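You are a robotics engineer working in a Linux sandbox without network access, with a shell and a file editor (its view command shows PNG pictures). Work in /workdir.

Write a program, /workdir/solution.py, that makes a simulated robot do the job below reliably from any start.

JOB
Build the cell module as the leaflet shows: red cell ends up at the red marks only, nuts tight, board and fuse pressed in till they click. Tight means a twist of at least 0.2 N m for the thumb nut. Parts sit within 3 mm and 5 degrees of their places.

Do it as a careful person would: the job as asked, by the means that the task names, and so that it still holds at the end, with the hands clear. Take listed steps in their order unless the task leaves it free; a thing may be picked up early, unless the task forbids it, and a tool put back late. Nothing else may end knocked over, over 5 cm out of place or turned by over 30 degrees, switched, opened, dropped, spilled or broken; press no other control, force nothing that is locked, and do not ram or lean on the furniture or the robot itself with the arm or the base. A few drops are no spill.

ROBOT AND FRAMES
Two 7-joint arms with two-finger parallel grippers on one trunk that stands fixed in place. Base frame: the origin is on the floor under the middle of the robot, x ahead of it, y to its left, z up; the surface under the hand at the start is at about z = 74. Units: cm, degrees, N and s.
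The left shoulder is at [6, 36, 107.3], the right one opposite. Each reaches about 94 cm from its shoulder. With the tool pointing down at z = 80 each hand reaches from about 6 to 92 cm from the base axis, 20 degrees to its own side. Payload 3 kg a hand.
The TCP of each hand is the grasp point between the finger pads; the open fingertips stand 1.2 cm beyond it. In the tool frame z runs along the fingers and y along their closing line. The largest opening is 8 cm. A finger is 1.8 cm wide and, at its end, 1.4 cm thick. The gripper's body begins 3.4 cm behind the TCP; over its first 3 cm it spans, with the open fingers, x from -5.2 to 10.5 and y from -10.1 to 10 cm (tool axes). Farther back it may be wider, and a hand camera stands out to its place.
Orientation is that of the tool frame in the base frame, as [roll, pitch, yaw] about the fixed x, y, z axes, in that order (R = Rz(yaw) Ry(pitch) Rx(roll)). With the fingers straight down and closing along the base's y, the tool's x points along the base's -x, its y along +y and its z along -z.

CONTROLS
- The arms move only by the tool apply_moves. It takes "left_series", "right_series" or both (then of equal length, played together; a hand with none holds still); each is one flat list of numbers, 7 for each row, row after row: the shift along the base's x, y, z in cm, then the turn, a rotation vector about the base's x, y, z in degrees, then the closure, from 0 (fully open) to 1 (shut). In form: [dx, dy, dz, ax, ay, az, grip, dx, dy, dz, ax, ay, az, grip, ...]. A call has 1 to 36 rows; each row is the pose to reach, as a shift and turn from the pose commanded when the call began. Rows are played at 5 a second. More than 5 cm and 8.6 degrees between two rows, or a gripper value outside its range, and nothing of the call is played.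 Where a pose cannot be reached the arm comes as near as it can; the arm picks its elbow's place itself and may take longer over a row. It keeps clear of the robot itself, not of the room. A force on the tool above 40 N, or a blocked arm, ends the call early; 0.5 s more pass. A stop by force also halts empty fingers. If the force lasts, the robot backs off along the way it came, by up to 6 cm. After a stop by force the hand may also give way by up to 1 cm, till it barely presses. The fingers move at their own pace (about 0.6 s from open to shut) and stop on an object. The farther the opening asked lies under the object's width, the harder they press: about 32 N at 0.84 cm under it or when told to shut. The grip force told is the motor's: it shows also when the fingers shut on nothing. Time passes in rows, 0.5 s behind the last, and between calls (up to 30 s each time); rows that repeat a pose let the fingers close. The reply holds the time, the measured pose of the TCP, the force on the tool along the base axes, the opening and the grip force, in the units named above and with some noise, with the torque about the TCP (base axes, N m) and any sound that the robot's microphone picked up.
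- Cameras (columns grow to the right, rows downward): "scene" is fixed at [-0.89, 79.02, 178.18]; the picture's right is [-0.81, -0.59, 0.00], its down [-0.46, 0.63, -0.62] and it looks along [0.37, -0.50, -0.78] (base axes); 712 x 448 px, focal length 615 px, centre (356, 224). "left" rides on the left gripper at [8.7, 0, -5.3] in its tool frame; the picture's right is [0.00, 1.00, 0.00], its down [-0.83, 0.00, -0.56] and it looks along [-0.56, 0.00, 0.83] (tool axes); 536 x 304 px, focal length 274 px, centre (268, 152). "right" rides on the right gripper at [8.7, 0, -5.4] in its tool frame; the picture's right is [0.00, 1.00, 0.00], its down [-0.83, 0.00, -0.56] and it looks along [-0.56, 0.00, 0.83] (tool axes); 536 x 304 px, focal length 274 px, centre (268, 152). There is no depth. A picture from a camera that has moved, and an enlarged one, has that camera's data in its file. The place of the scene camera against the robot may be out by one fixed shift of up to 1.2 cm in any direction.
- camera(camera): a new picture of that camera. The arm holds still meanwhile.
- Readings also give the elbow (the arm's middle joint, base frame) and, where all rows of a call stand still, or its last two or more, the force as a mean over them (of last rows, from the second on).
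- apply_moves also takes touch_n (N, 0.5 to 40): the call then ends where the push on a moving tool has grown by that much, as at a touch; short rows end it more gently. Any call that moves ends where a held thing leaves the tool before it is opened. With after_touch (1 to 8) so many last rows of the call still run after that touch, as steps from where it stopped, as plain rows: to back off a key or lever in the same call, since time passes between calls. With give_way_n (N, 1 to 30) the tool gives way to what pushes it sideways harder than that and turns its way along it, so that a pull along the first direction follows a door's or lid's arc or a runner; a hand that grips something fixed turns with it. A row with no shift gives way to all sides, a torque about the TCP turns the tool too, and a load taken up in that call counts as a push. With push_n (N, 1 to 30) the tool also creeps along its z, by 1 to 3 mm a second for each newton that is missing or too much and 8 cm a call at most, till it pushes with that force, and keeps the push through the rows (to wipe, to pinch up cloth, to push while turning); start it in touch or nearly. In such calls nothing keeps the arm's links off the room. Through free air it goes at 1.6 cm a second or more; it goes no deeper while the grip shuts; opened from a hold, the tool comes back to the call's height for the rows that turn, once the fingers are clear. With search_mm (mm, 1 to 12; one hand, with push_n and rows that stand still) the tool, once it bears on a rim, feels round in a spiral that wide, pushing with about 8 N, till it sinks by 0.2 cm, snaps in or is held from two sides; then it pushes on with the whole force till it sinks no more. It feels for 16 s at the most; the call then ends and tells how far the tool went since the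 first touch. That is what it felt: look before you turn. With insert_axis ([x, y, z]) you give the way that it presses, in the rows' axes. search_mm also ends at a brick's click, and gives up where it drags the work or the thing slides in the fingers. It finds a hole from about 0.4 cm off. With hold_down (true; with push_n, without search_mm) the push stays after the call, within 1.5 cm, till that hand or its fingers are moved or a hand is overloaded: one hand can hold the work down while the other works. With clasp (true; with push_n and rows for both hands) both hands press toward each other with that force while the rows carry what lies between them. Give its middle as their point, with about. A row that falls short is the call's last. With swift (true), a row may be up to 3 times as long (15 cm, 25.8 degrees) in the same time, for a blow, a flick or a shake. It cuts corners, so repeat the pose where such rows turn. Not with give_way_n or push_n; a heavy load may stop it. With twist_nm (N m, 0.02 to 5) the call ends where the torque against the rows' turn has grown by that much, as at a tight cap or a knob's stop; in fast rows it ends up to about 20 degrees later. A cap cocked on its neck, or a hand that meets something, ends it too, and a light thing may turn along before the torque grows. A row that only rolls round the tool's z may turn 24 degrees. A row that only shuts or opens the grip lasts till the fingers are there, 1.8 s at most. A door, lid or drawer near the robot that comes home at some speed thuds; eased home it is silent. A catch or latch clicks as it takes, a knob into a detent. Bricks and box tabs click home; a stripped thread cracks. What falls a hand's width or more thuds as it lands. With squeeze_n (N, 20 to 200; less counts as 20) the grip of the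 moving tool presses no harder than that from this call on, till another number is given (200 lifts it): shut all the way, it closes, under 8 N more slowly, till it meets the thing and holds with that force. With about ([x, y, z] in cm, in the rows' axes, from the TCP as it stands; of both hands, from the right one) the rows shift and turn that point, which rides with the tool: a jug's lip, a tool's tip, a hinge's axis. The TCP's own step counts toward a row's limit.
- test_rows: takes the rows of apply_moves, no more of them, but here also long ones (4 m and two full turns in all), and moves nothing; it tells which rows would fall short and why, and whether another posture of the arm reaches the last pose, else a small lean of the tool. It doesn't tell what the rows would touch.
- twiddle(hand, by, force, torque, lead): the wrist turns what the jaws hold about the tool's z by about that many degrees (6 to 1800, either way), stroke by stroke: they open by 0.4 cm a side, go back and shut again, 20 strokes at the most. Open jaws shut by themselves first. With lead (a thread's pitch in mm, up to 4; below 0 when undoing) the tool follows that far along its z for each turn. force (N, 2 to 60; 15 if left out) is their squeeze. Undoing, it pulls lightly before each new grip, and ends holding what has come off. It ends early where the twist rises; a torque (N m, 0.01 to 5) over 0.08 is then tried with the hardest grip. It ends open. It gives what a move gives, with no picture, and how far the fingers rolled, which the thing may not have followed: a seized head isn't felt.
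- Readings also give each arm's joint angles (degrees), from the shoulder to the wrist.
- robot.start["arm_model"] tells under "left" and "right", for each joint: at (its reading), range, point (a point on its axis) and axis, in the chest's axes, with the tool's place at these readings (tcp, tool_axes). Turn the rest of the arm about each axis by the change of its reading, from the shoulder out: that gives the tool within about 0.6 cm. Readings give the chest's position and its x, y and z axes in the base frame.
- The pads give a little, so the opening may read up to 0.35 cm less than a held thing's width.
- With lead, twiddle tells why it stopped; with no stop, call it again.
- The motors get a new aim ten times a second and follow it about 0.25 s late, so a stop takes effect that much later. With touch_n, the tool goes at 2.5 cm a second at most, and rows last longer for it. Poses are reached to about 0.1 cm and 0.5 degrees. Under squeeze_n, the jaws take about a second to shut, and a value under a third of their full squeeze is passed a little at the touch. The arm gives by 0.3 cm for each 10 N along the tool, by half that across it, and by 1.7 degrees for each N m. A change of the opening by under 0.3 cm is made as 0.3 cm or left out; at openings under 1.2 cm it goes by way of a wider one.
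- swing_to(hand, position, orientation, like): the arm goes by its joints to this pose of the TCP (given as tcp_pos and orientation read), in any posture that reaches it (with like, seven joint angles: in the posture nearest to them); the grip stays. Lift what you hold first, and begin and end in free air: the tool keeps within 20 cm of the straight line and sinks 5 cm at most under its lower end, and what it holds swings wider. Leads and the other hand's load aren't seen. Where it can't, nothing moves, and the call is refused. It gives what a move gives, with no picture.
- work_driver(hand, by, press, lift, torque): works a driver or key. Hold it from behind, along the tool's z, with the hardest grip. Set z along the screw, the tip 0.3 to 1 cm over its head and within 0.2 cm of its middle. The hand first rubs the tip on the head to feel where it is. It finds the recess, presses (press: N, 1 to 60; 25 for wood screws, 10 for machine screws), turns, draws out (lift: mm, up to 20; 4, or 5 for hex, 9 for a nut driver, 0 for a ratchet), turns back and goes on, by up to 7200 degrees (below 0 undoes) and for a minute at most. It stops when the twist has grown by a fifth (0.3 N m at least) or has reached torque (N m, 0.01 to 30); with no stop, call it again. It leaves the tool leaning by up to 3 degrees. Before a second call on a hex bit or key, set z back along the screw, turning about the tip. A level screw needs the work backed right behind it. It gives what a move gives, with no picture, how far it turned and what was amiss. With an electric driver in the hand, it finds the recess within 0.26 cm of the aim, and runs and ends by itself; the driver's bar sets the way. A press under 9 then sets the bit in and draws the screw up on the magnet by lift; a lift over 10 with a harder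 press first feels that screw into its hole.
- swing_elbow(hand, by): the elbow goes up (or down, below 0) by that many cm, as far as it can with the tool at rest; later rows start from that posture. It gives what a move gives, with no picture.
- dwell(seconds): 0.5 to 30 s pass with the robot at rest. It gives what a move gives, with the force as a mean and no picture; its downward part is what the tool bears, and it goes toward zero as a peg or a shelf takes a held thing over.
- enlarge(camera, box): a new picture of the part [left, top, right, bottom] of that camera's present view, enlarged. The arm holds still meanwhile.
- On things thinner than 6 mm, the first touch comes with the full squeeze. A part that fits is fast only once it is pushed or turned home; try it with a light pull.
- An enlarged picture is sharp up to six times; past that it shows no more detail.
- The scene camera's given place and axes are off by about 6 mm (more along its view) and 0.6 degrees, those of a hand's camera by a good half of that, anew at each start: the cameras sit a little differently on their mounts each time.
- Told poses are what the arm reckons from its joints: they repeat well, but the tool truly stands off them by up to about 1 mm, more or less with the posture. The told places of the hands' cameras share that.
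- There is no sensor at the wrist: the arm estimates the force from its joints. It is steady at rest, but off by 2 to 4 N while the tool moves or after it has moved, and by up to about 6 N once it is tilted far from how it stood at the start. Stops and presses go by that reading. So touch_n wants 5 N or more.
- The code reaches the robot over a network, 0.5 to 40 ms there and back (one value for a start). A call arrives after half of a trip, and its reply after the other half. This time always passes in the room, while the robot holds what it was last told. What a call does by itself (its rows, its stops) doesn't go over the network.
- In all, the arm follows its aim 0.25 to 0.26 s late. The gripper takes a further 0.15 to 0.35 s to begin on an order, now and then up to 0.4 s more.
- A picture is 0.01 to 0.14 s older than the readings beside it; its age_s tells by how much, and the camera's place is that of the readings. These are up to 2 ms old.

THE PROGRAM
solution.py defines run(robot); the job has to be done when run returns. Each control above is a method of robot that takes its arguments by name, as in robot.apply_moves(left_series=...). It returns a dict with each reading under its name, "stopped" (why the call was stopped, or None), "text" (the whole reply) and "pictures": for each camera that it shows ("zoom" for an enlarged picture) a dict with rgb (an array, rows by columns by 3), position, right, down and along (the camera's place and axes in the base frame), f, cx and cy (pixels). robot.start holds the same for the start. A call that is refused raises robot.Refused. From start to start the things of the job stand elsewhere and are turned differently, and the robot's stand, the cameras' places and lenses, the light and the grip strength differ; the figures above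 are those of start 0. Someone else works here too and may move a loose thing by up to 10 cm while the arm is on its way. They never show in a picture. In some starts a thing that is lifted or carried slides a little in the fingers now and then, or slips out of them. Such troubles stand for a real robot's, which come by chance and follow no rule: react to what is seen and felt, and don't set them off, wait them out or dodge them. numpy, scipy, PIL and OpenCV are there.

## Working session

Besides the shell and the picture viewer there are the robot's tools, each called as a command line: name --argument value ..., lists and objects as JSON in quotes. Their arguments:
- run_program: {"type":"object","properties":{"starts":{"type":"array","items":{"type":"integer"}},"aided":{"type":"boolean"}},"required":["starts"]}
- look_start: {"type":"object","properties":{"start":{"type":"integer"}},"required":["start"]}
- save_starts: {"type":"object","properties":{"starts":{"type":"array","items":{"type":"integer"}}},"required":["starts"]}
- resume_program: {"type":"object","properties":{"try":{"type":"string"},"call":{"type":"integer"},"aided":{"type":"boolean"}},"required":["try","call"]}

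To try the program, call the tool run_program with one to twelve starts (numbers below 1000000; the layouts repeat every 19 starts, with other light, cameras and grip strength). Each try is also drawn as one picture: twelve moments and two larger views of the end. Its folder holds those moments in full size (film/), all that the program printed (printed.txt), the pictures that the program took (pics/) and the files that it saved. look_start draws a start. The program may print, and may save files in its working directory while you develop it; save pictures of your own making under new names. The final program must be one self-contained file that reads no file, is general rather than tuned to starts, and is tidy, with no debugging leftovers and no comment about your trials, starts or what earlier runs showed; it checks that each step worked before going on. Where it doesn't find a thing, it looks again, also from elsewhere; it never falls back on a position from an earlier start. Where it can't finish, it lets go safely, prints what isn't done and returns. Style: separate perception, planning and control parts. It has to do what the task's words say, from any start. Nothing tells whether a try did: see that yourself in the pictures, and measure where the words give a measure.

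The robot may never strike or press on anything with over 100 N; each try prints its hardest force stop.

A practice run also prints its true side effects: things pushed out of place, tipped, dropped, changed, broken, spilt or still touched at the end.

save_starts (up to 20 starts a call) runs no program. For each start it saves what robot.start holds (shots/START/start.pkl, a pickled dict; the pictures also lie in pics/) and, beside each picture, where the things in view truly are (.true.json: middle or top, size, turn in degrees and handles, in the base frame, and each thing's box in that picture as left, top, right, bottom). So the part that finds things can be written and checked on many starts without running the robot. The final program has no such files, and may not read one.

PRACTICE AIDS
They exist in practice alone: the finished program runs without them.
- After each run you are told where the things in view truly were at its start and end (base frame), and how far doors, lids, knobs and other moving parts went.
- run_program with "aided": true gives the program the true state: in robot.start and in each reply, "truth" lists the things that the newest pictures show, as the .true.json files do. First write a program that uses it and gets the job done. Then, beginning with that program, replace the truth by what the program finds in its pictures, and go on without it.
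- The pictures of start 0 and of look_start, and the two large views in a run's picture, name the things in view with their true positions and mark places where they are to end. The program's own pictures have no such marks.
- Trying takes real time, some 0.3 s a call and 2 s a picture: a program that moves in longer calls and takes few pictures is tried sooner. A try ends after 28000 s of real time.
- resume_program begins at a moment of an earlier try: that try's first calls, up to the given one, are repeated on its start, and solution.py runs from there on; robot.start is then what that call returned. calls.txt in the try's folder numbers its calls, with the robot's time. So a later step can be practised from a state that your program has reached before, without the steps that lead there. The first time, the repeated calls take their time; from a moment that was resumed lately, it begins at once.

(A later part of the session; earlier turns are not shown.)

```bash
cd /workdir; cat src/50_plan.py
```

```text
# ======================================================================================
# Planning
# ======================================================================================

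DOWN = turn(y=180)
TIP = 1.2  # how far the fingertips stand beyond the TCP
RELEASE = 0.45  # how much wider than a thing the fingers open to let it go
HANDING_ROOM = 1.6  # how much wider they open when it goes from hand to hand
TRAVEL_Z = TABLE_Z + 12.0  # the hands and their loads travel above this
RESTING = np.array([-17.0, 6.0, 0.0, 106.0, 0.0, 68.0, -17.0])  # joint angles with the hand high and to the side
UPRIGHT = np.array([-17.0, 0.0, 0.0, 112.0, 0.0, 68.0, -17.0])  # the same with the first and third axes in line
CAMERA = shift(8.665, 0.0, -5.365) @ turn(y=-34.2) @ turn(z=90)  # a hand camera in its tool frame


@functools.lru_cache(maxsize=None)
def hand_shape(opening):
    return Shape(hand_prisms(opening, margin=0.15))


@functools.lru_cache(maxsize=None)
def finger_shape(opening):
    """The fingers as they hide things in the hand's own pictures."""
    return Shape(finger_prisms(opening, margin=0.2))


def hand_at(pose, opening):
    return Body(hand_shape(round(opening, 1)), pose)


def gaps_round(scene, body, without, most):
    """The gaps, up to most, between a body and the things near it."""
    points = apply(body.pose, body.shape.wire)
    low, high = points.min(0) - most, points.max(0) + most
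    for other in scene.things(*without) + scene.room:
        corners = outline(other)
        if (corners.min(0) < high).all() and (corners.max(0) > low).all():
            yield separation(body, other, most)


def clearance(scene, body, *without, most=1.0):
    """The gap between a body and everything else but the table, up to most."""
    least = most
    for gap in gaps_round(scene, body, without, most):
        least = min(least, gap)
        if least < 0:
            break
    return least


def swing_and_yaw(pose):
    """Splits a tool pose into a level rotation vector, its tilt, and the yaw of the upright tool."""
    axis = np.cross(-UP, pose[:3, 2])
    swing = unit(axis) * (180.0 - tilt_of(pose))
    return swing, yaw_of(inverse(turn(*swing)) @ pose @ DOWN)


class Reach:
    """A rough model of an arm, to rank poses before the robot is asked about them."""

    WRIST, OFFSET, UPPER_ARM, FOREARM, MOST = 20.7, 8.8, 32.7, 39.3, 70.0

    def __init__(self, model, chest):
        self.shoulder = np.array(model["point"][0]) + chest
        self.sense = np.sign(np.dot(model["axis"][6], model["tool_axes"][2]))
        self.middle = -np.mean(model["range"][6]) * self.sense
        self.half_range = np.ptp(model["range"][6]) / 2
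        self.model, self.chest = model, chest

    def tool_at(self, joints):
        """The tool pose at these joint angles."""
        model, pose = self.model, shift(*self.model["tcp"])
        pose[:3, :3] = Rotation.from_matrix(np.transpose(model["tool_axes"])).as_matrix()
        for point, axis, angle in reversed(list(zip(model["point"], model["axis"], joints - model["at"]))):
            pose = shift(*point) @ turn(*angle * unit(axis)) @ shift(*np.negative(point)) @ pose
        return shift(*self.chest) @ pose

    def posture(self, pose):
        """With the elbow at its highest: the line from the shoulder to the wrist, how far the tool is bent
        down from the forearm, and how far the last joint stands from the middle of its range."""
        aside = unit(apply(inverse(pose), self.shoulder) * [1, 1, 0])
        line = apply(pose, self.OFFSET * aside - self.WRIST * UP) - self.shoulder
        stretch, along = length(line), unit(line)
        part = (stretch ** 2 + self.UPPER_ARM ** 2 - self.FOREARM ** 2) / (2 * stretch)
        upper_arm = part * along + np.sqrt(max(self.UPPER_ARM ** 2 - part ** 2, 0.0)) * unit(UP - along * along[2])
        plane = np.array([-UP, unit(line * [1, 1, 0])])
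        bend = heading(plane @ (line - upper_arm)) - heading(plane @ pose[:3, 2]) - 12.0
        return line, bend, wrap(heading(apply(inverse(pose), self.shoulder + upper_arm)) - self.middle)

    def roll(self, pose):
        return self.posture(pose)[2]

    def across(self, pose):
        """How far the hand is over on the other arm's side."""
        return max(0.0, -np.sign(self.shoulder[1]) * pose[1, 3])

    def strain(self, pose):
        """From 0 for an easy pose to infinity for one out of reach."""
        line, bend, roll = self.posture(pose)
        nearest, farthest = length(np.maximum(line, [-np.inf, -np.inf, 0.0])), length(line)  # on the way down to it
        if nearest < 22.0 or farthest > self.MOST or abs(roll) > self.half_range - 12:
            return np.inf
        return (max(farthest - 62.0, 29.0 - nearest, 0.0) / 5) ** 2 + (max(10 - bend, 0.0) / 20) ** 2 + (roll / 150) ** 4

    def line(self, start, end, step=3.0, turn_step=12.0, eased=False):
        """Poses from start to end; the tool turns the way round that keeps the last joint in its range."""
        (swing, yaw), (last_swing, last_yaw) = swing_and_yaw(start), swing_and_yaw(end)
        round_shoulder = wrap(heading(end[:3, 3] - self.shoulder) - heading(start[:3, 3] - self.shoulder))
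        expected = self.roll(end) - self.roll(start) + round_shoulder
        spin = expected + wrap(last_yaw - yaw - expected)
        size = max(length(end[:3, 3] - start[:3, 3]) / step, (abs(spin) + length(last_swing - swing)) / turn_step)
        if eased:
            count = int(size + 2.5)
            speeds = np.minimum(np.minimum(np.arange(count), np.arange(count)[::-1]) * 0.4 + 0.3, 1.0)
            while speeds.sum() < size:
                speeds = np.insert(speeds, len(speeds) // 2, 1.0)
        else:
            speeds = np.ones(int(size) + 1)
        return [shift(*(start[:3, 3] + part * (end[:3, 3] - start[:3, 3]))) @ turn(*(swing + part * (last_swing - swing)))
                @ turn(z=yaw + part * spin) @ DOWN for part in np.cumsum(speeds) / speeds.sum()]


Load = namedtuple("Load", "shape hold")  # hold is its pose in the tool frame


def moving_bodies(pose, opening, load):
    return [hand_at(pose, opening)] + ([Body(load.shape, pose @ load.hold)] if load else [])


def above(pose, opening, load=None):
    """The pose, lifted straight up to the height for travel."""
    return raised(pose, max(0.0, TRAVEL_Z - min(lowest(body) for body in moving_bodies(pose, opening, load))))


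def routes(scene, reach, start, end, opening, load=None):
    """Lists of corners that lead from start to end clear of everything: up, across and down."""
    first, last = above(start, opening, load), above(end, opening, load)
    first_gap, last_gap = (min(clearance(scene, body) for body in moving_bodies(pose, opening, load)) for pose in (first, last))
    if last_gap < 0:
        return
    wanted = min(first_gap, last_gap) - 0.2
    for lift, back in ((0, 0), (4, 0), (0, 12), (9, 0), (6, 16), (16, 0), (16, 16)):
        corners = [raised(first, lift), raised(last, lift)]
        if back:
            across = reach.line(*corners)
            corners.insert(1, shift(x=-back) @ across[len(across) // 2])
        samples = [pose for one, other in zip(corners, corners[1:]) for pose in reach.line(one, other, 2.5, 15.0)]
        bodies = [body for pose in samples for body in moving_bodies(pose, opening, load)]
        if all(lowest(body) > TRAVEL_Z - 2.5 and clearance(scene, body) >= wanted for body in bodies):
            yield corners + [end]


def view_pose(target, distance, yaw, lean):
    """The tool pose from which the hand camera looks at a point from that far."""
    camera = tool_pose([0, 0, 0], yaw, lean) @ CAMERA
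    return tool_pose(target - distance * camera[:3, 2] - camera[:3, 3], yaw, lean)


def before_plain_ground(scene, pose, load):
    """The pose and some beside it; first those at which the camera sees the fewest like things behind the load."""
    def clutter(option):
        eye = (option @ CAMERA)[:3, 3]
        rays = unit(apply(option @ load.hold, 1.25 * load.shape.wire) - eye)
        return sum(np.isfinite(thing.shape.cast(apply(inverse(thing.pose), eye), rays @ thing.pose[:3, :3])[0]).sum()
                   for thing in scene.things() if thing.shape is load.shape)

    return sorted((shift(*aside * pose[:3, 1] * [1, 1, 0]) @ pose for aside in (0, 3, -3, 5, -5, 8, -8)), key=clutter)


def off_table(tool, width):
    """The tool pose, lifted as far as the fingertips need to clear the table."""
    tips = list(itertools.product((-0.9, 0.9), (-width / 2 - 1.7, width / 2 + 1.7), (TIP,)))
    return raised(tool, max(0.0, TABLE_Z + 0.12 - apply(tool, tips)[:, 2].min()))


class Grip(namedtuple("Grip", "point along width spin lean askew roll aside back cost", defaults=[0.0] * 7)):
    """A way to take a thing. The TCP goes to a point of it, and the tool's yaw stands spin degrees from its
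    axis number along. Gripped askew, the thing turns to the pads. aside and back move the TCP off the point."""

    def on(self, pose):
        yaw = self.spin + self.askew + (0.0 if self.along is None else heading(pose[:3, self.along]))
        tool = tool_pose(apply(pose, self.point), yaw) @ turn(x=self.roll) @ turn(y=self.lean)
        return off_table(tool @ shift(self.aside, 0.0, -self.back), self.width)

    def suits(self, thing):
        """Whether the fingers pass the thing on their way down, and their pads then cover the point."""
        pose = self.on(thing.pose)
        return (np.abs(apply(inverse(pose) @ thing.pose, self.point)).max() < 1.08
                and all(separation(hand_at(raised(pose, height), self.opening()), thing) > 0 for height in (0.0, 0.6, 1.2)))

    def is_met_by(self, opening):
        """Whether shut fingers that read this opening have the thing between them."""
        return -0.5 < opening - self.width < 0.25

    def opening(self):
        """How wide the fingers stand on the way down."""
        askew = np.radians(abs(self.askew))
        return min(8.0, self.width / np.cos(askew) + 1.8 * np.tan(askew) + 0.7)


WIDTHS = {CELL: 2 * CELL_RADIUS, NUT: 2 * NUT_RADIUS, BAR: BAR_WIDTH, BOARD: BOARD_WIDTH,
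          SHORT_STRIP: STRIP_WIDTH, LONG_STRIP: STRIP_WIDTH, FUSE: FUSE_WIDTH}
NUT_GRIP = (0, 0, TIP + 0.25)


def upright_grips(thing):
    """Grips from above on a thing that stands as it will be mounted."""
    kind = thing.kind
    if not kind.symmetry:
        point = (0, 0, np.sign(thing.pose[2, 2]) * (CELL_LENGTH / 2 - 0.15)) if kind is CELL else NUT_GRIP
        return [Grip(point, None, WIDTHS[kind], spin) for spin in range(-180, 180, 15)]
    if kind is FUSE:
        return [Grip((0, 0, FUSE_HEIGHT - 0.3), 0, FUSE_THICKNESS, spin) for spin in (0, 180)]
    places, height = {BAR: ((0, 2, -2), 0.13), BOARD: ((0, 1, -1), 0.13),
                      SHORT_STRIP: ((0, 2, -2), 0.72), LONG_STRIP: ((0, 2, -2, 7.7), 0.72)}[kind]
    plain_end = 1.0 if kind is BOARD else 0.0  # the camera measures the board best by its connector
    return [Grip((x, 0, TIP + height), 0, WIDTHS[kind], spin, cost=abs(x) / 4 + cost)
            for x in places for spin, cost in ((0, 0.0), (180, plain_end))]


def righting_grips(thing, end):
    """Slanted grips on a lying cell or fuse, after which it can be turned with that end (1 or -1) up."""
    tilt = np.degrees(np.arccos(end * thing.pose[2, 2]))
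    places, most = ((2.4, 1.2), (48, 30)) if thing.kind is CELL else ((1.8,), (50, 32))
    if thing.kind is CELL and tilt < 60:
        places = (CELL_LENGTH / 2 - 0.15, *places)
    return [Grip((0, 0, end * z), 2, WIDTHS[thing.kind], spin + (180 if end < 0 else 0), sense * min(tilt, lean), cost=number / 2)
            for number, z in enumerate(places) for spin, sense, lean in zip((0, 180), (1, -1), most)]


# The ways to pinch each kind: the axis along which the fingers close (None: across a round part),
# the width there, the middle of the points that can be taken, and how far they reach from it.
PINCHES = {CELL: [(None, WIDTHS[CELL], (0, 0, 0), (0, 0, 3.2)), (2, CELL_LENGTH, (0, 0, 0), (0, 0, 0))],
           NUT: [(None, WIDTHS[NUT], (0, 0, 0.9), (0, 0, 0.3)), (2, NUT_HEIGHT, (0, 0, 0.7), (0, 0, 0))],
           FUSE: [(0, FUSE_WIDTH, (0, 0, 1.0), (0, 0, 0.7)), (1, FUSE_THICKNESS, (0, 0, 1.0), (1.1, 0, 0.7)),
                  (2, FUSE_HEIGHT + BLADE_LENGTH, (0, 0, 0.45), (0, 0, 0))],
           BAR: [(1, BAR_WIDTH, (0, 0, 0.5), (9, 0, 0))],
           BOARD: [(1, BOARD_WIDTH, (0, 0, 0.65), (3, 0, 0)), (2, BOARD_HEIGHT, (0.5, 0, 0.65), (2, 1.2, 0))],
           **{kind: [(1, STRIP_WIDTH, (0, 0, 0.7), (7, 0, 0)), (2, STRIP_HEIGHT, (0, 0, 0.7), (7, 0.9, 0))]
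              for kind in (SHORT_STRIP, LONG_STRIP)}}


@functools.lru_cache(maxsize=None)
def varied_grips(pinch, lying, count=5000):
    """Grips drawn at random round a plain pinch, each with some of its numbers changed."""
    (axis, width, middle, reach), random = pinch, np.random.default_rng(0)
    along, spins = (axis, (90, -90)) if axis is not None else (2, (0, 180)) if lying else (None, range(0, 360, 10))
    most = np.array([*reach, 55, 42 if axis is None or reach[0] > 1.5 else 22, 25, 0.65, 0.85])
    changed = random.random((count, 8)) < random.uniform(0.4, 1.0, (count, 1)) * [0.8, 0.8, 0.8, 1.2, 1.0, 0.5, 0.5, 0.6]
    steps = np.unique(np.round(random.uniform(-1, 1, (count, 8)) * changed, 1) * most, axis=0)
    steps[:, 7] = np.abs(steps[:, 7])
    costs = 0.3 + 0.5 * (axis == 2) + np.abs(steps) @ [1 / 3, 1 / 3, 1 / 3, 1 / 25, 1 / 12, 1 / 8, 2.0, 2.0]
    return [Grip(middle + step[:3], along, width, spin, *step[3:], cost)
            for step, cost in zip(steps, costs) for spin in random.permutation(spins)[:2]]


def shifting_grips(thing):
    """All grips that may take a thing out of a tight spot."""
    grips = [grip._replace(lean=lean, cost=grip.cost + abs(lean) / 20)
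             for grip in upright_grips(thing) for lean in (0, 25, -20) if is_upright(thing)]
    return grips + [grip for pinch in PINCHES[thing.kind] if pinch[0] is None or abs(thing.pose[2, pinch[0]]) < 0.6
                    for grip in varied_grips(pinch, is_lying(thing))]


def fastening_grips(thing):
    """Where the hand goes to tighten a nut, or to press on the top of another part."""
    if thing.kind is NUT:
        return upright_grips(thing)
    return [Grip((0, 0, thing.shape.high[2] + TIP + 0.4), 0, 0.0, spin) for spin in range(-180, 180, 90)]


def held_pose(thing, grip, tool):
    """The thing's pose in the tool frame once the pads have centred and squared it."""
    hold = inverse(tool) @ thing.pose
    point = apply(hold, grip.point)
    if thing.kind.symmetry or abs(hold[1, 2]) > 0.75:
        axis = hold[:3, np.abs(hold[1, :3]).argmax()]
        square = aligning(axis, axis * [0, 1, 0])
    else:
        square = aligning(hold[:3, 2], hold[:3, 2] * [1, 0, 1])
    return shift(*point * [1, 0, 1]) @ square @ shift(*-point) @ hold


def tool_for(kind, goal, hold, near):
    """The tool pose, of those like near, that puts the held thing at its goal."""
    if kind.symmetry:
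< truncated lines 288-432 >
...hing.pose)
            for arm in arms:
                across = arm.reach.across(pose)
                cost = grip.cost + self.cost(arm, pose, grip.opening(), thing, spare) + 0.5 * arm.parked
                cost += across / 10 + (max(across - 15, 0.0) / 7) ** 2
                if cost < np.inf and grip.suits(thing):
                    pick = Pick(cost + self.tries(arm, pose) ** 2, arm, grip, pose, held_pose(thing, grip, pose))
                    if wanted(pick):
                        picks[arm], best = sorted([*picks[arm], pick], key=lambda one: one.cost)[:most], min(best, pick.cost)
        return sum(picks.values(), [])

    def places(self, arm, thing, hold, width, goal, spare):
        """(cost, pose) for each pose of the hand that sets the held thing at its goal."""
        for pose in tools_for(thing.kind, goal, hold):
            lifted = off_table(pose, width)
            drop = lifted[2, 3] - pose[2, 3]
            if tilt_of(pose) > 115 and drop < 1.0:
                cost = self.cost(arm, lifted, width + RELEASE, thing, spare)
                if cost < np.inf:
                    yield cost + (180 - tilt_of(pose)) / 60 + 8 * drop ** 2, lifted

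    def moves(self, thing, picks, goal, seat=None):
        moves = []
        for cost, arm, grip, pick, hold in picks:
            for more, place in self.places(arm, thing, hold, grip.width, goal, spare=0.0 if seat else 0.5):
                turning = abs(arm.reach.roll(place) - arm.reach.roll(pick)) / 300
                if thing.kind is not CELL or not seat or abs(place[:3, 0] @ self.scene.base.pose[:3, 0]) > 0.99:
                    moves.append(Move(cost + more + turning, arm, thing, grip, pick, place, goal, seat))
        return moves

    def free_spots(self, thing, room, most):
        """Points of the table with that much room round them, those near the thing and the module first."""
        scene = self.scene
        xs, ys = (np.arange(low + room + 1, high - room - 1, 2.0) for low, high in zip(scene.low, scene.high))
        spots = np.array(list(itertools.product(xs, ys))).reshape(-1, 2)
        taken = np.vstack([apply(other.pose, other.shape.wire[::3])[:, :2] for other in scene.things(thing)])
        gaps = cKDTree(taken).query(spots)[0]
        away = np.linalg.norm(spots - (thing.position[:2] + scene.base.position[:2]) / 2, axis=1)
        chosen = []
        for index in np.argsort(away / 8 - np.minimum(gaps, 9) + 2 * scene.brink(spots)):
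            spot = spots[index]
            apart = all(length(spot - other) > 5 for other in chosen) and all(length(spot - other) > 12 for other in scene.shunned)
            if apart and gaps[index] > room and spot[0] < scene.leaflet.position[0] - room:
                chosen.append(spot)
        return chosen[:most]

    def table_goals(self, thing, rest, most=8):
        """Poses on free parts of the table in which the thing rests in that way."""
        turns = [0] if not thing.kind.symmetry and abs(rest[2, 2]) > 0.9 else sorted(range(-150, 181, 30), key=abs)
        for (x, y), yaw in itertools.product(self.free_spots(thing, 4.0, most), turns):
            goal = flat_pose(x, y, yaw) @ rest
            body = Body(thing.shape, goal)
            corners = outline(body)[:, :2]
            on_table = (corners > self.scene.low + 2).all() and (corners < self.scene.high - 2).all()
            elsewhere = length(offset_from(thing.pose, goal) / [1, 1, 1, 8, 8, 8]) > 2.0
            if on_table and elsewhere and clearance(self.scene, body, thing, most=2.0) >= 2.0:
                yield goal

    def shifting(self, thing, _):
        """(grips, goals, seat) for putting the thing elsewhere as it rests."""
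        return shifting_grips(thing), self.table_goals(thing, levelled(thing)), None

    def righting(self, thing, seat):
        """(grips, goals, seat) for standing up a lying cell on the table, or the fuse in its stand."""
        if is_lying(thing) and thing.kind is FUSE and self.scene.stand:
            return righting_grips(thing, 1), [IN_STAND.pose(self.scene)], IN_STAND
        if is_lying(thing) and thing.kind is CELL:
            end = np.sign(seat.relative[2, 2])
            return righting_grips(thing, end), self.table_goals(thing, CELL.rests[int(end < 0)]), None
        return [], [], None

    def first_moves(self, thing, seat, stages, held=()):
        """Moves that begin a way through the stages to the seat. held is the pick of a thing already in a hand."""
        if not stages:
            goal = seat.pose(self.scene)
            grips = upright_grips(thing) if is_upright(thing) and not is_reversed(thing, seat) else []
            if thing.kind in (CELL, FUSE) and is_lying(thing):
                grips = righting_grips(thing, np.sign(goal[2, 2]))[:1 if thing.kind is FUSE else None]
            return self.moves(thing, held or self.picks(thing, grips), goal, seat)
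        grips, goals, stop = stages[0](thing, seat)
        start, picks, found = thing.pose, held or self.picks(thing, grips), []
        for goal in goals if picks else ():
            thing.pose = goal
            after = [move.cost for move in self.first_moves(thing, seat, stages[1:])
                     if move.arm.reach.across(move.pick) < self.MOST_ACROSS] if seat else [0.0]
            thing.pose = start
            moves = after and self.moves(thing, picks, goal, stop)
            if moves:
                found.append([move._replace(cost=move.cost + min(after) + self.scene.brink(goal[:2, 3])) for move in moves])
            if len(found) >= 8:
                break
        return sum(found, [])

    def handing(self, thing, seat, held=()):
        """Moves that hold out a thing to the other hand, which takes it so that it is the right way up."""
        standing = Thing(thing.kind, raised(seat.relative, 2 * TABLE_Z))
        holds = [(grip, held_pose(standing, grip, grip.on(standing.pose))) for grip in upright_grips(standing) if grip.cost < 1.5]

        def takers(pick):
            return [(grip, hold) for grip, hold in holds
                    if all(separation(hand_at(np.eye(4), pick.grip.width + giving), hand_at(pick.hold @ inverse(hold), grip.width + taking)) > 0.3
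                           for giving, taking in ((0, 0), (0, HANDING_ROOM), (HANDING_ROOM, 0)))]

        moves, meeting = [], shift(self.scene.low[0] + 20.0, (self.scene.low[1] + self.scene.high[1]) / 2, TABLE_Z + 24.0)
        for pick in held or self.picks(thing, shifting_grips(thing), 3, takers):
            other, side = next(arm for arm in self.arms if arm is not pick.arm), np.sign(pick.arm.reach.shoulder[1])
            for (grip, hold), spin in itertools.product(takers(pick), range(-180, 180, 15)):
                tilt = tilt_of(pick.hold @ inverse(hold)) / 2
                place = meeting @ turn(x=-side * tilt) @ turn(z=spin) @ DOWN
                pose = place @ pick.hold @ inverse(hold)
                roll = max(abs(pick.arm.reach.roll(place)), abs(other.reach.roll(pose)))
                if side * pose[1, 2] > 0.9 * np.sin(np.radians(tilt)) and roll < 145:
                    cost = pick.cost + grip.cost + roll / 100 + (90 - tilt) / 20
                    moves.append(Move(cost, pick.arm, thing, pick.grip, pick.pose, place, Pick(0.0, other, grip, pose, hold), None))
        return moves

    def ways(self, things, seat, held=()):
        """Lists of moves that take one of the things toward the seat; the first lists get there in the fewest moves."""
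        upright = [thing for thing in things if is_upright(thing) and not is_reversed(thing, seat)]
        lying = [thing for thing in things if thing.kind in (CELL, FUSE) and is_lying(thing)]
        for group in (upright, lying):
            for stages in ((), (self.righting,), (self.shifting,), (self.shifting, self.righting)):
                for some in (group[:3], group[3:]):
                    yield [move for thing in some for move in self.first_moves(thing, seat, stages, held)]
        yield from self.freeing(upright[:2] + lying[:2]) if not held else ()
        for thing in things:
            if thing not in upright + lying:
                yield from self.clearing([thing], held) if thing.kind is not CELL and tilt_of(thing.pose) < 45 else ()
                yield self.handing(thing, seat, held)
                yield from itertools.chain(self.clearing([thing]), self.freeing([thing])) if not held else ()

    def clearing(self, things, held=()):
        """Moves that only put one of the things on a free part of the table."""
        yield [move for thing in things for move in self.first_moves(thing, None, (self.shifting,), held)]

    def lone_picks(self, thing, *bodies):
        """The ways to take the thing if the other loose things were gone, and those bodies were there."""
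        bare = copy.copy(self.scene)
        bare.loose, bare.room = [thing], [*self.scene.room, *bodies]
        return Planner(bare, self.arms, []).picks(thing, shifting_grips(thing))

    def obstacles(self, thing):
        """The fewest loose things without which the thing could be gripped."""
        hands = [hand_at(pick.pose, pick.grip.opening()) for pick in self.lone_picks(thing)]
        return min(([other for other in self.scene.loose if other is not thing and separation(hand, other) < 0.3]
                    for hand in hands), key=len, default=[])

    def hemmed_in(self):
        """The loose things that no hand could get at once the base is full of cells."""
        cells = Body(ALL_CELLS, self.scene.base.pose)
        return [thing for thing in self.scene.loose if separation(thing, cells, 5.0) < 5.0 and not self.lone_picks(thing, cells)]

    def exits(self, thing):
        """Straight shifts along the table that take a thing well into a place where it can be gripped."""
        start, least, ways = thing.pose, min(clearance(self.scene, thing, thing), 0.1) - 0.2, []
        grips = [grip for grip in shifting_grips(thing) if grip.cost < 1.0]
        for yaw in range(0, 360, 4):
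            places = 0
            for number in range(1, 18):
                way = 1.5 * number * turn(z=yaw)[:3, 0]
                thing.pose = shift(*way) @ start
                if clearance(self.scene, thing, thing) < least or self.scene.brink(thing.position[:2]) > 4:
                    break
                places += number % 2 == 0 and bool(self.picks(thing, grips, 1))
                if places == 2:
                    ways.append(way)
                    break
        thing.pose = start
        return sorted(ways, key=length)

    def pushing_pose(self, thing, way, fingers, side):
        """The least cramped pose from which a fingertip can push the thing that way, or None if it would miss the thing."""
        ahead, points = unit(way), apply(thing.pose, thing.shape.wire)
        middle = np.append((points.min(0) + points.max(0))[:2] / 2, points[:, 2].min())
        behind = middle - (((middle - points) @ ahead).max() + 1.6) * ahead

        def pose_of(numbers):
            yaw, lean, roll, aside, height = numbers
            return (tool_pose(behind + aside * np.cross(UP, ahead) + height * UP, yaw, lean) @ turn(x=roll)
                    @ shift(0.0, side * (fingers + 1.4) / 2, -TIP))

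        def misses(pose):
            """By how much the hand is too near the thing at first, bears too little on it later, and is too low."""
            first, later = (hand_at(shift(*step * ahead) @ pose, fingers) for step in (0.0, 1.7))
            return np.array([0.25 - separation(first, thing), separation(later, thing) + 0.65, TABLE_Z + 0.15 - lowest(first)])

        def cramp(numbers):
            pose = pose_of(numbers)
            total = np.maximum(misses(pose), 0.0) @ [4.0, 1.5, 4.0]
            total += 0.02 * min(5.0, *(arm.reach.strain(pose) + self.tries(arm, pose) for arm in self.arms))
            for step, weight in ((0.0, 1.0), (2.0, 1.0), (4.0, 0.5), (7.0, 0.1), (11.0, 0.05)):
                hand = hand_at(shift(*step * ahead) @ pose, fingers)
                total += weight * sum(0.4 - gap for gap in gaps_round(self.scene, hand, [thing], 0.4))
            return total

        limits = [(-180, 180), (-35, 35), (-42, 42), (-1.2, 1.2), (0.2, 2.0)]
        best = pose_of(differential_evolution(cramp, limits, popsize=8, maxiter=30, seed=len(self.failed), polish=False).x)
        return best if (misses(best) < [0.05, 0.35, 0.05]).all() else None

    def shoves(self, thing):
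        """Pushes that take a thing toward an exit as far as the hand can follow."""
        ways, found = [], []
        for likeness, way in itertools.product((0.95, 0.995), self.exits(thing)):
            ways += [way] if all(unit(way) @ unit(other) < likeness for other in ways) else []
        for way, (fingers, side) in itertools.product(ways[:7], ((0.0, 0), (8.0, 1), (8.0, -1))):
            pose = self.pushing_pose(thing, way, fingers, side)
            poses = [shift(*step * unit(way)) @ pose for step in np.arange(0.0, length(way) + 1.0, 1.5) if pose is not None]
            for arm in self.arms:
                costs = list(itertools.takewhile(np.isfinite, (self.cost(arm, one, fingers, thing) for one in poses)))
                if len(costs) > 2:
                    cost = max(costs) + len(poses) - 0.8 * len(costs) + self.tries(arm, pose) ** 2
                    found.append(Shove(cost, arm, thing, fingers, pose, poses[len(costs) - 1]))
            if len(found) >= 4:
                break
        return found

    def freeing(self, things):
        """Lists of moves that make room round things which no hand can get at."""
        for thing in things:
            yield from self.clearing(self.obstacles(thing))
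            yield self.shoves(thing)

    def held(self):
        return [Pick(0.0, arm, arm.grip, arm.pose, arm.hold) for arm in self.arms if arm.load]

    def choices(self, seat):
        """Lists of moves toward filling the seat, the best first. What lies in the way is dealt with before."""
        goal, blocking, held = seat.pose(self.scene), self.scene.in_the_way(), self.held()
        things = sorted((thing for thing in self.scene.loose if thing.kind is seat.kind),
                        key=lambda thing: length(thing.position - goal[:3, 3]))
        if held:
            load = held[0].arm.load
            going_on = load.kind is seat.kind and not (blocking or load.astray and load.kind.symmetry == 360)
            return itertools.chain(self.ways([load] if going_on else [], seat, held), self.clearing([load], held))
        direct = [thing for thing in things if blocking == [thing] and not is_reversed(thing, seat)]
        return itertools.chain((self.first_moves(thing, seat, ()) for thing in direct), self.clearing(blocking),
                               (self.handing(thing, seat) for thing in things if thing in blocking),
                               self.freeing(blocking), self.clearing(self.hemmed_in() if seat.kind is CELL else []),
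                               self.ways(things, seat))
```

```bash
cd /workdir; cat dev/tools.py; cat dev/build.sh; sed -n 385,432p src/50_plan.py
```

```text
import glob,pickle,json,sys,time,os
for f in sorted(glob.glob('/workdir/src/*.py')): exec(compile(open(f).read(),f,'exec'))
np.set_printoptions(precision=3,suppress=True,linewidth=160)
def loadpic(run,n,mount=None):
    f=glob.glob(f'/workdir/runs/{run}*/pics/{n:03d}_*.png')[0]
    c=json.load(open(f[:-4]+'.json'));c['rgb']=cv2.imread(f)[...,::-1].copy()
    return Picture(c,mount or Mount())
def loadlog(s): return pickle.load(open(glob.glob(f'/workdir/runs/00[67]_start{s}/log.pkl')[0],'rb'))
def draw(pic,bodies,others=(),sc=2,crop=True,rot=True,gamma=0.75):
    im=cv2.resize(pic.rgb[...,::-1],None,fx=sc,fy=sc,interpolation=cv2.INTER_CUBIC)
    im=(255*(im/255.)**gamma).astype(np.uint8);al=[]
    for b in bodies:
        e=Edges(pic,b,[*bodies,*others]);e.match(3);er=e.errors()[0];px,_=e.locate();al.append(px)
        for p,f,r in zip(px,e.found,er):
            cv2.circle(im,(int(p[0]*sc),int(p[1]*sc)),1,(0,255,0) if f and abs(r)<1.2 else (255,0,255),-1)
    al=np.vstack(al)
    if crop and len(al):
        a=np.maximum(0,(al.min(0)-12)*sc).astype(int);b=((al.max(0)+12)*sc).astype(int);im=im[a[1]:b[1],a[0]:b[0]]
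    return im[::-1,::-1].copy() if rot else im
def sheet(ims,name='a',W=1600):
    rows=[];row=[];w=0
    for im in ims:
        if row and w+im.shape[1]>W: rows.append(row);row=[];w=0
        row.append(im);w+=im.shape[1]
    rows.append(row);W=max(sum(i.shape[1] for i in r) for r in rows);out=[]
    for r in rows:
        H=max(i.shape[0] for i in r);M=np.zeros((H,W,3),np.uint8);x=0
        for i in r: M[:i.shape[0],x:x+i.shape[1]]=i;x+=i.shape[1]
        out.append(M)
    cv2.imwrite(f'/workdir/v/{name}.png',np.vstack(out))
def ortho(pic,pose,xr,yr,s=40,gamma=0.65):
    xs=np.arange(xr[0],xr[1],1/s);ys=np.arange(yr[1],yr[0],-1/s);X,Y=np.meshgrid(xs,ys)
    uv=(pic.project(apply(pose,np.stack([X,Y,0*X],-1)))-.5).astype(np.float32)
    im=cv2.remap(pic.rgb[...,::-1].copy(),uv[...,0],uv[...,1],cv2.INTER_CUBIC);im=(255*(im/255.)**gamma).astype(np.uint8)
    for x in range(int(np.ceil(xr[0])),int(xr[1])+1):
        cv2.putText(im,str(x),(int((x-xr[0])*s)-4,10),0,.35,(0,255,255),1)
        for y in range(int(np.ceil(yr[0])),int(yr[1])+1): cv2.drawMarker(im,(int(round((x-xr[0])*s)),int(round((yr[1]-y)*s))),(0,255,255),0,5)
    for y in range(int(np.ceil(yr[0])),int(yr[1])+1): cv2.putText(im,str(y),(0,int((yr[1]-y)*s)+4),0,.35,(0,255,255),1)
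    return im
def refine(maker,par,free,groups,iters=5,reach0=8,spacing=.25,verbose=True,mounts=False):
    """groups: list of (pictures, body, body spread, others). Refines geometry parameters."""
    def pts(sh,ref):
        out=[]
        for (s,e,*_),(s0,e0,*_) in zip(sh.edges,ref.edges):
            n=max(1,round(length(e0-s0)/spacing));out.append(s+(e-s)*((np.arange(n)+.5)/n)[:,None])
        return np.vstack(out)
    for it in range(iters):
        sh=Shape(maker(**par),spacing);D=[(pts(Shape(maker(**{**par,k:par[k]+1e-3}),spacing),sh)-sh.points)/1e-3 for k in free]
        mts=list({id(p.mount):p.mount for g in groups for p in g[0]}.values()) if mounts else [];reach=max(2.5,reach0*0.65**it);n=len(free)+6*len(groups)+6*len(mts);S=[];Er=[];W=[]
        pri=np.concatenate([np.full(len(free),1/.3**2)]+[1/np.square(g[2]) for g in groups]+[1/np.square([.5]*3+[.5]*3) for m in mts])
        for gi,(pics,b,sp,oth) in enumerate(groups):
            b.shape=sh
            for p in pics:
                e=Edges(p,b,oth);e.match(reach);er,jb,jc=e.errors();J=np.zeros((len(er),n))
                for k in range(len(free)): J[:,k]=(jb[:,:3]*D[k][e.index]).sum(1)
                if mts: J[:,len(free)+6*len(groups)+6*mts.index(p.mount):][:,:6]=jc
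                J[:,len(free)+6*gi:][:,:6]=jb;S.append(J);Er.append(er);W.append(e.found*e.trust)
        J=np.vstack(S);er=np.concatenate(Er);w0=np.concatenate(W);x=np.zeros(n)
        for soft in(1,.6,.4,.3,.3):
            w=w0/(1+((er-J@x)/(soft*reach))**2)**2;x=np.linalg.solve(J.T@(J*w[:,None])+np.diag(pri),J.T@(w*er))
        for k,m in enumerate(mts): m.pose=nudged(m.pose,x[len(free)+6*len(groups)+6*k:][:6])
        for k,name in enumerate(free): par[name]+=x[k]
        for gi,g in enumerate(groups): g[1].pose=nudged(g[1].pose,x[len(free)+6*gi:][:6])
    sh=Shape(maker(**par),spacing)
    for g in groups: g[1].shape=sh
    if verbose: print({k:round(float(v),3) for k,v in par.items()},'med err',np.median(np.abs(er-J@x)[w0>0]).round(2))
def calib(s,side,extra=(),verbose=True):
    log,tr=loadlog(s);b=tr[0];m=Mount()
    pics=[Picture(c,m) for t,sd,c,_ in log if sd==side]
    for p in extra: p.mount=m
    pics+=list(extra)
    B=Body(BASE.shape,flat_pose(*b['centre'][:2],b['yaw']))
    sp={B:[.5,.5,.1,.05,.05,1],m:[.2,.2,.5]+[.3]*3}
    fit(pics,sp,reach=.6,rounds=6)
    sc=fit(pics,sp,reach=.1,rounds=3)
    if verbose: print(s,side,round(sc,2),B.position-[*b['centre'][:2],74],round(wrap(yaw_of(B.pose)-b['yaw']),2),offset_from(np.eye(4),m.pose))
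    return m,B

def toolpose(r,side):
    T=shift(*r[side+'_tcp_pos']);T[:3,:3]=Rotation.from_euler('xyz',r[side+'_orientation'],degrees=True).as_matrix();return T
def wire(pic,bodies,sc=2,col=(0,255,0),im=None):
    if im is None: im=cv2.resize(pic.rgb[...,::-1],None,fx=sc,fy=sc,interpolation=cv2.INTER_CUBIC)
    for b in bodies:
        if not hasattr(b.shape,'points'): px=pic.project(apply(b.pose,b.shape.wire))
        else: px=Edges(pic,b,bodies).locate()[0]
        for p in px[pic.shows(px)]: im[int(p[1]*sc),int(p[0]*sc)]=col
    return im
class FakeArm:
    def __init__(s,side):
        st=pickle.load(open('/workdir/shots/0/start.pkl','rb'));s.side=side;s.parked=False;s.load=None
        s.reach=Reach(st['arm_model'][side],np.array(st['chest position']))
def loadscene(s):
    lo,hi,T=pickle.load(open('/workdir/dev/scenes.pkl','rb'))[s];S=Scene();S.set_table(lo,hi)
    K={k.name:k for k in globals().values() if isinstance(k,Kind)}
    for n,p in T:
        t=Thing(K[n],p);a={'leaflet':'leaflet','base':'base','tray':'tray','fuse stand':'stand'}.get(n)
        if a: setattr(S,a,t)
        else: S.loose.append(t)
    return S
def topview(S,extra=(),sc=5,label=''):
    lo,hi=S.low-3,S.high+3;im=np.full((int((hi[0]-lo[0])*sc),int((hi[1]-lo[1])*sc),3),60,np.uint8)
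    px=lambda p:np.int32(np.round(np.column_stack([(hi[1]-p[:,1])*sc,(hi[0]-p[:,0])*sc])*8))
    cv2.fillConvexPoly(im,px(np.array([[S.low[0],S.low[1]],[S.low[0],S.high[1]],[S.high[0],S.high[1]],[S.high[0],S.low[1]]])),(162,135,102),shift=3)
    L=[]
    for t in S.things():
        for p in t.shape.prisms:
            c=apply(t.pose@p.pose,[(*o,z) for o in p.outline for z in(p.low,p.high)]);L.append((c[:,2].max(),c,p.paint))
    for _,c,pa in sorted(L,key=lambda x:x[0]): cv2.fillConvexPoly(im,cv2.convexHull(px(c)),PAINTS[pa][0][::-1],cv2.LINE_AA,3)
    for t in extra:
        for p in t.shape.prisms[:-1]:
            c=apply(t.pose@p.pose,[(*o,z) for o in p.outline for z in(p.low,p.high)]);cv2.polylines(im,[cv2.convexHull(px(c))],True,(0,255,255),1,cv2.LINE_AA,3)
    cv2.putText(im,str(label),(4,16),0,.6,(0,255,255),2);return im
KINDS={k.name:k for k in list(globals().values()) if isinstance(k,Kind)}
def loadstate(run,n):
    st=pickle.load(open(glob.glob(f'/workdir/runs/{run}*/state{n:04d}.pkl')[0],'rb'));S=Scene();T=lambda t:t and Thing(KINDS[t[0]],t[1])
    S.set_table(st['low'],st['high']);S.leaflet,S.base,S.tray,S.stand=map(T,st['fixed']);S.loose=list(map(T,st['loose']))
    N={t.name:t for t in assembly_order(S.base,np.array([6,36,107.]))}
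    for t,n in zip(st['mounted'],st['seats']): S.mount(T(t),N[n])
    return S,st,[N[n] for n in st['order']]
def runpics(run,st,nums):
    out=[]
    for n in nums:
        f=glob.glob(f'/workdir/runs/{run}*/pics/{n:03d}_*.png')[0];a=st['arms'][int('right' in f)];m=Mount();m.pose=a['mount']
        p=loadpic(run,n,m);p.riders=[Body(finger_shape(8.),p.told@inverse(CAMERA))];out.append(p)
    return out
#!/bin/bash
# build.sh [harness [upto [state.pkl]]]: solution.py = src/*.py (+ dev harness); without harness the #D lines are stripped
cd /workdir
if [ -n "$1" ]; then cat src/*.py dev/h_common.py dev/$1.py > solution.py; echo "UPTO=${2:-99}" >> solution.py
  if [ -n "$3" ]; then python3 -c "import sys,zlib,base64;print('STATE=',base64.b64encode(zlib.compress(open(sys.argv[1],'rb').read())))" $3 >> solution.py; fi
else cat src/*.py | grep -v '#D$' > solution.py; fi
python3 dev/lint.py; wc -l solution.py

class Shove(namedtuple("Shove", "cost arm thing fingers pick place")):
    """Pushes a thing along with a fingertip, while the fingers stand that far apart."""

    def opening(self):
        return self.fingers

    def stations(self):
        return [above(self.pick, self.fingers), self.pick, self.place]


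class Planner:
    """Chooses the arm, the grip and the poses for moving a thing."""

    LEAST_GAP = 0.05
    MOST_ACROSS = 26.0  # a later move is not counted on if its hand would come that near the other arm

    def __init__(self, scene, arms, failed):
        self.scene, self.arms, self.failed, self.gaps = scene, arms, failed, {}

    def cost(self, arm, pose, opening, thing, spare=0.0):
        """How awkward a pose of the hand is; infinite where it is out of reach, or the hand touches something on its way down."""
        strain = arm.reach.strain(pose)
        if strain == np.inf:
            return strain
        key = (thing, round(opening, 1), *np.round(pose[:3].ravel(), 2))
        if key not in self.gaps:
            hand = hand_at(pose, opening)
            gap = clearance(self.scene, hand, thing, most=0.6) if lowest(hand) > TABLE_Z else -1.0
            passing = (clearance(self.scene, hand_at(raised(pose, height), opening), thing, most=0.1) for height in (1.5, 3.0, 4.5, 6.5))
            self.gaps[key] = gap if gap > 0 and all(other > self.LEAST_GAP for other in passing) else -1.0
        gap = self.gaps[key]
        return strain + 6 * (0.6 - gap) ** 2 if gap > self.LEAST_GAP + spare else np.inf

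    def tries(self, arm, pose):
        """How often a move from about that pose has failed; one of the same arm from near it counts half."""
        offsets = [offset_from(move.pick, pose) for move in self.failed if move.arm is arm]
        return sum(1.0 if length(offset / [1, 1, 1, 20, 20, 20]) < 0.6 else 0.5 * (length(offset[:3]) < 3) for offset in offsets)

    def picks(self, thing, grips, most=16, wanted=lambda pick: True):
        """The best ways to take the thing, some for each arm."""
        picks, best = {arm: [] for arm in self.arms}, np.inf
        spare = 0.08 * min(3, sum(length(thing.position - place) < 1.0 for place in self.scene.cramped))
        for grip in sorted(grips, key=lambda one: one.cost):
            arms = [arm for arm, own in picks.items() if len(own) < most or grip.cost < own[-1].cost]
            if not arms or grip.cost > best + 2.5:
                break
            pose = grip.on(thing.pose)
```

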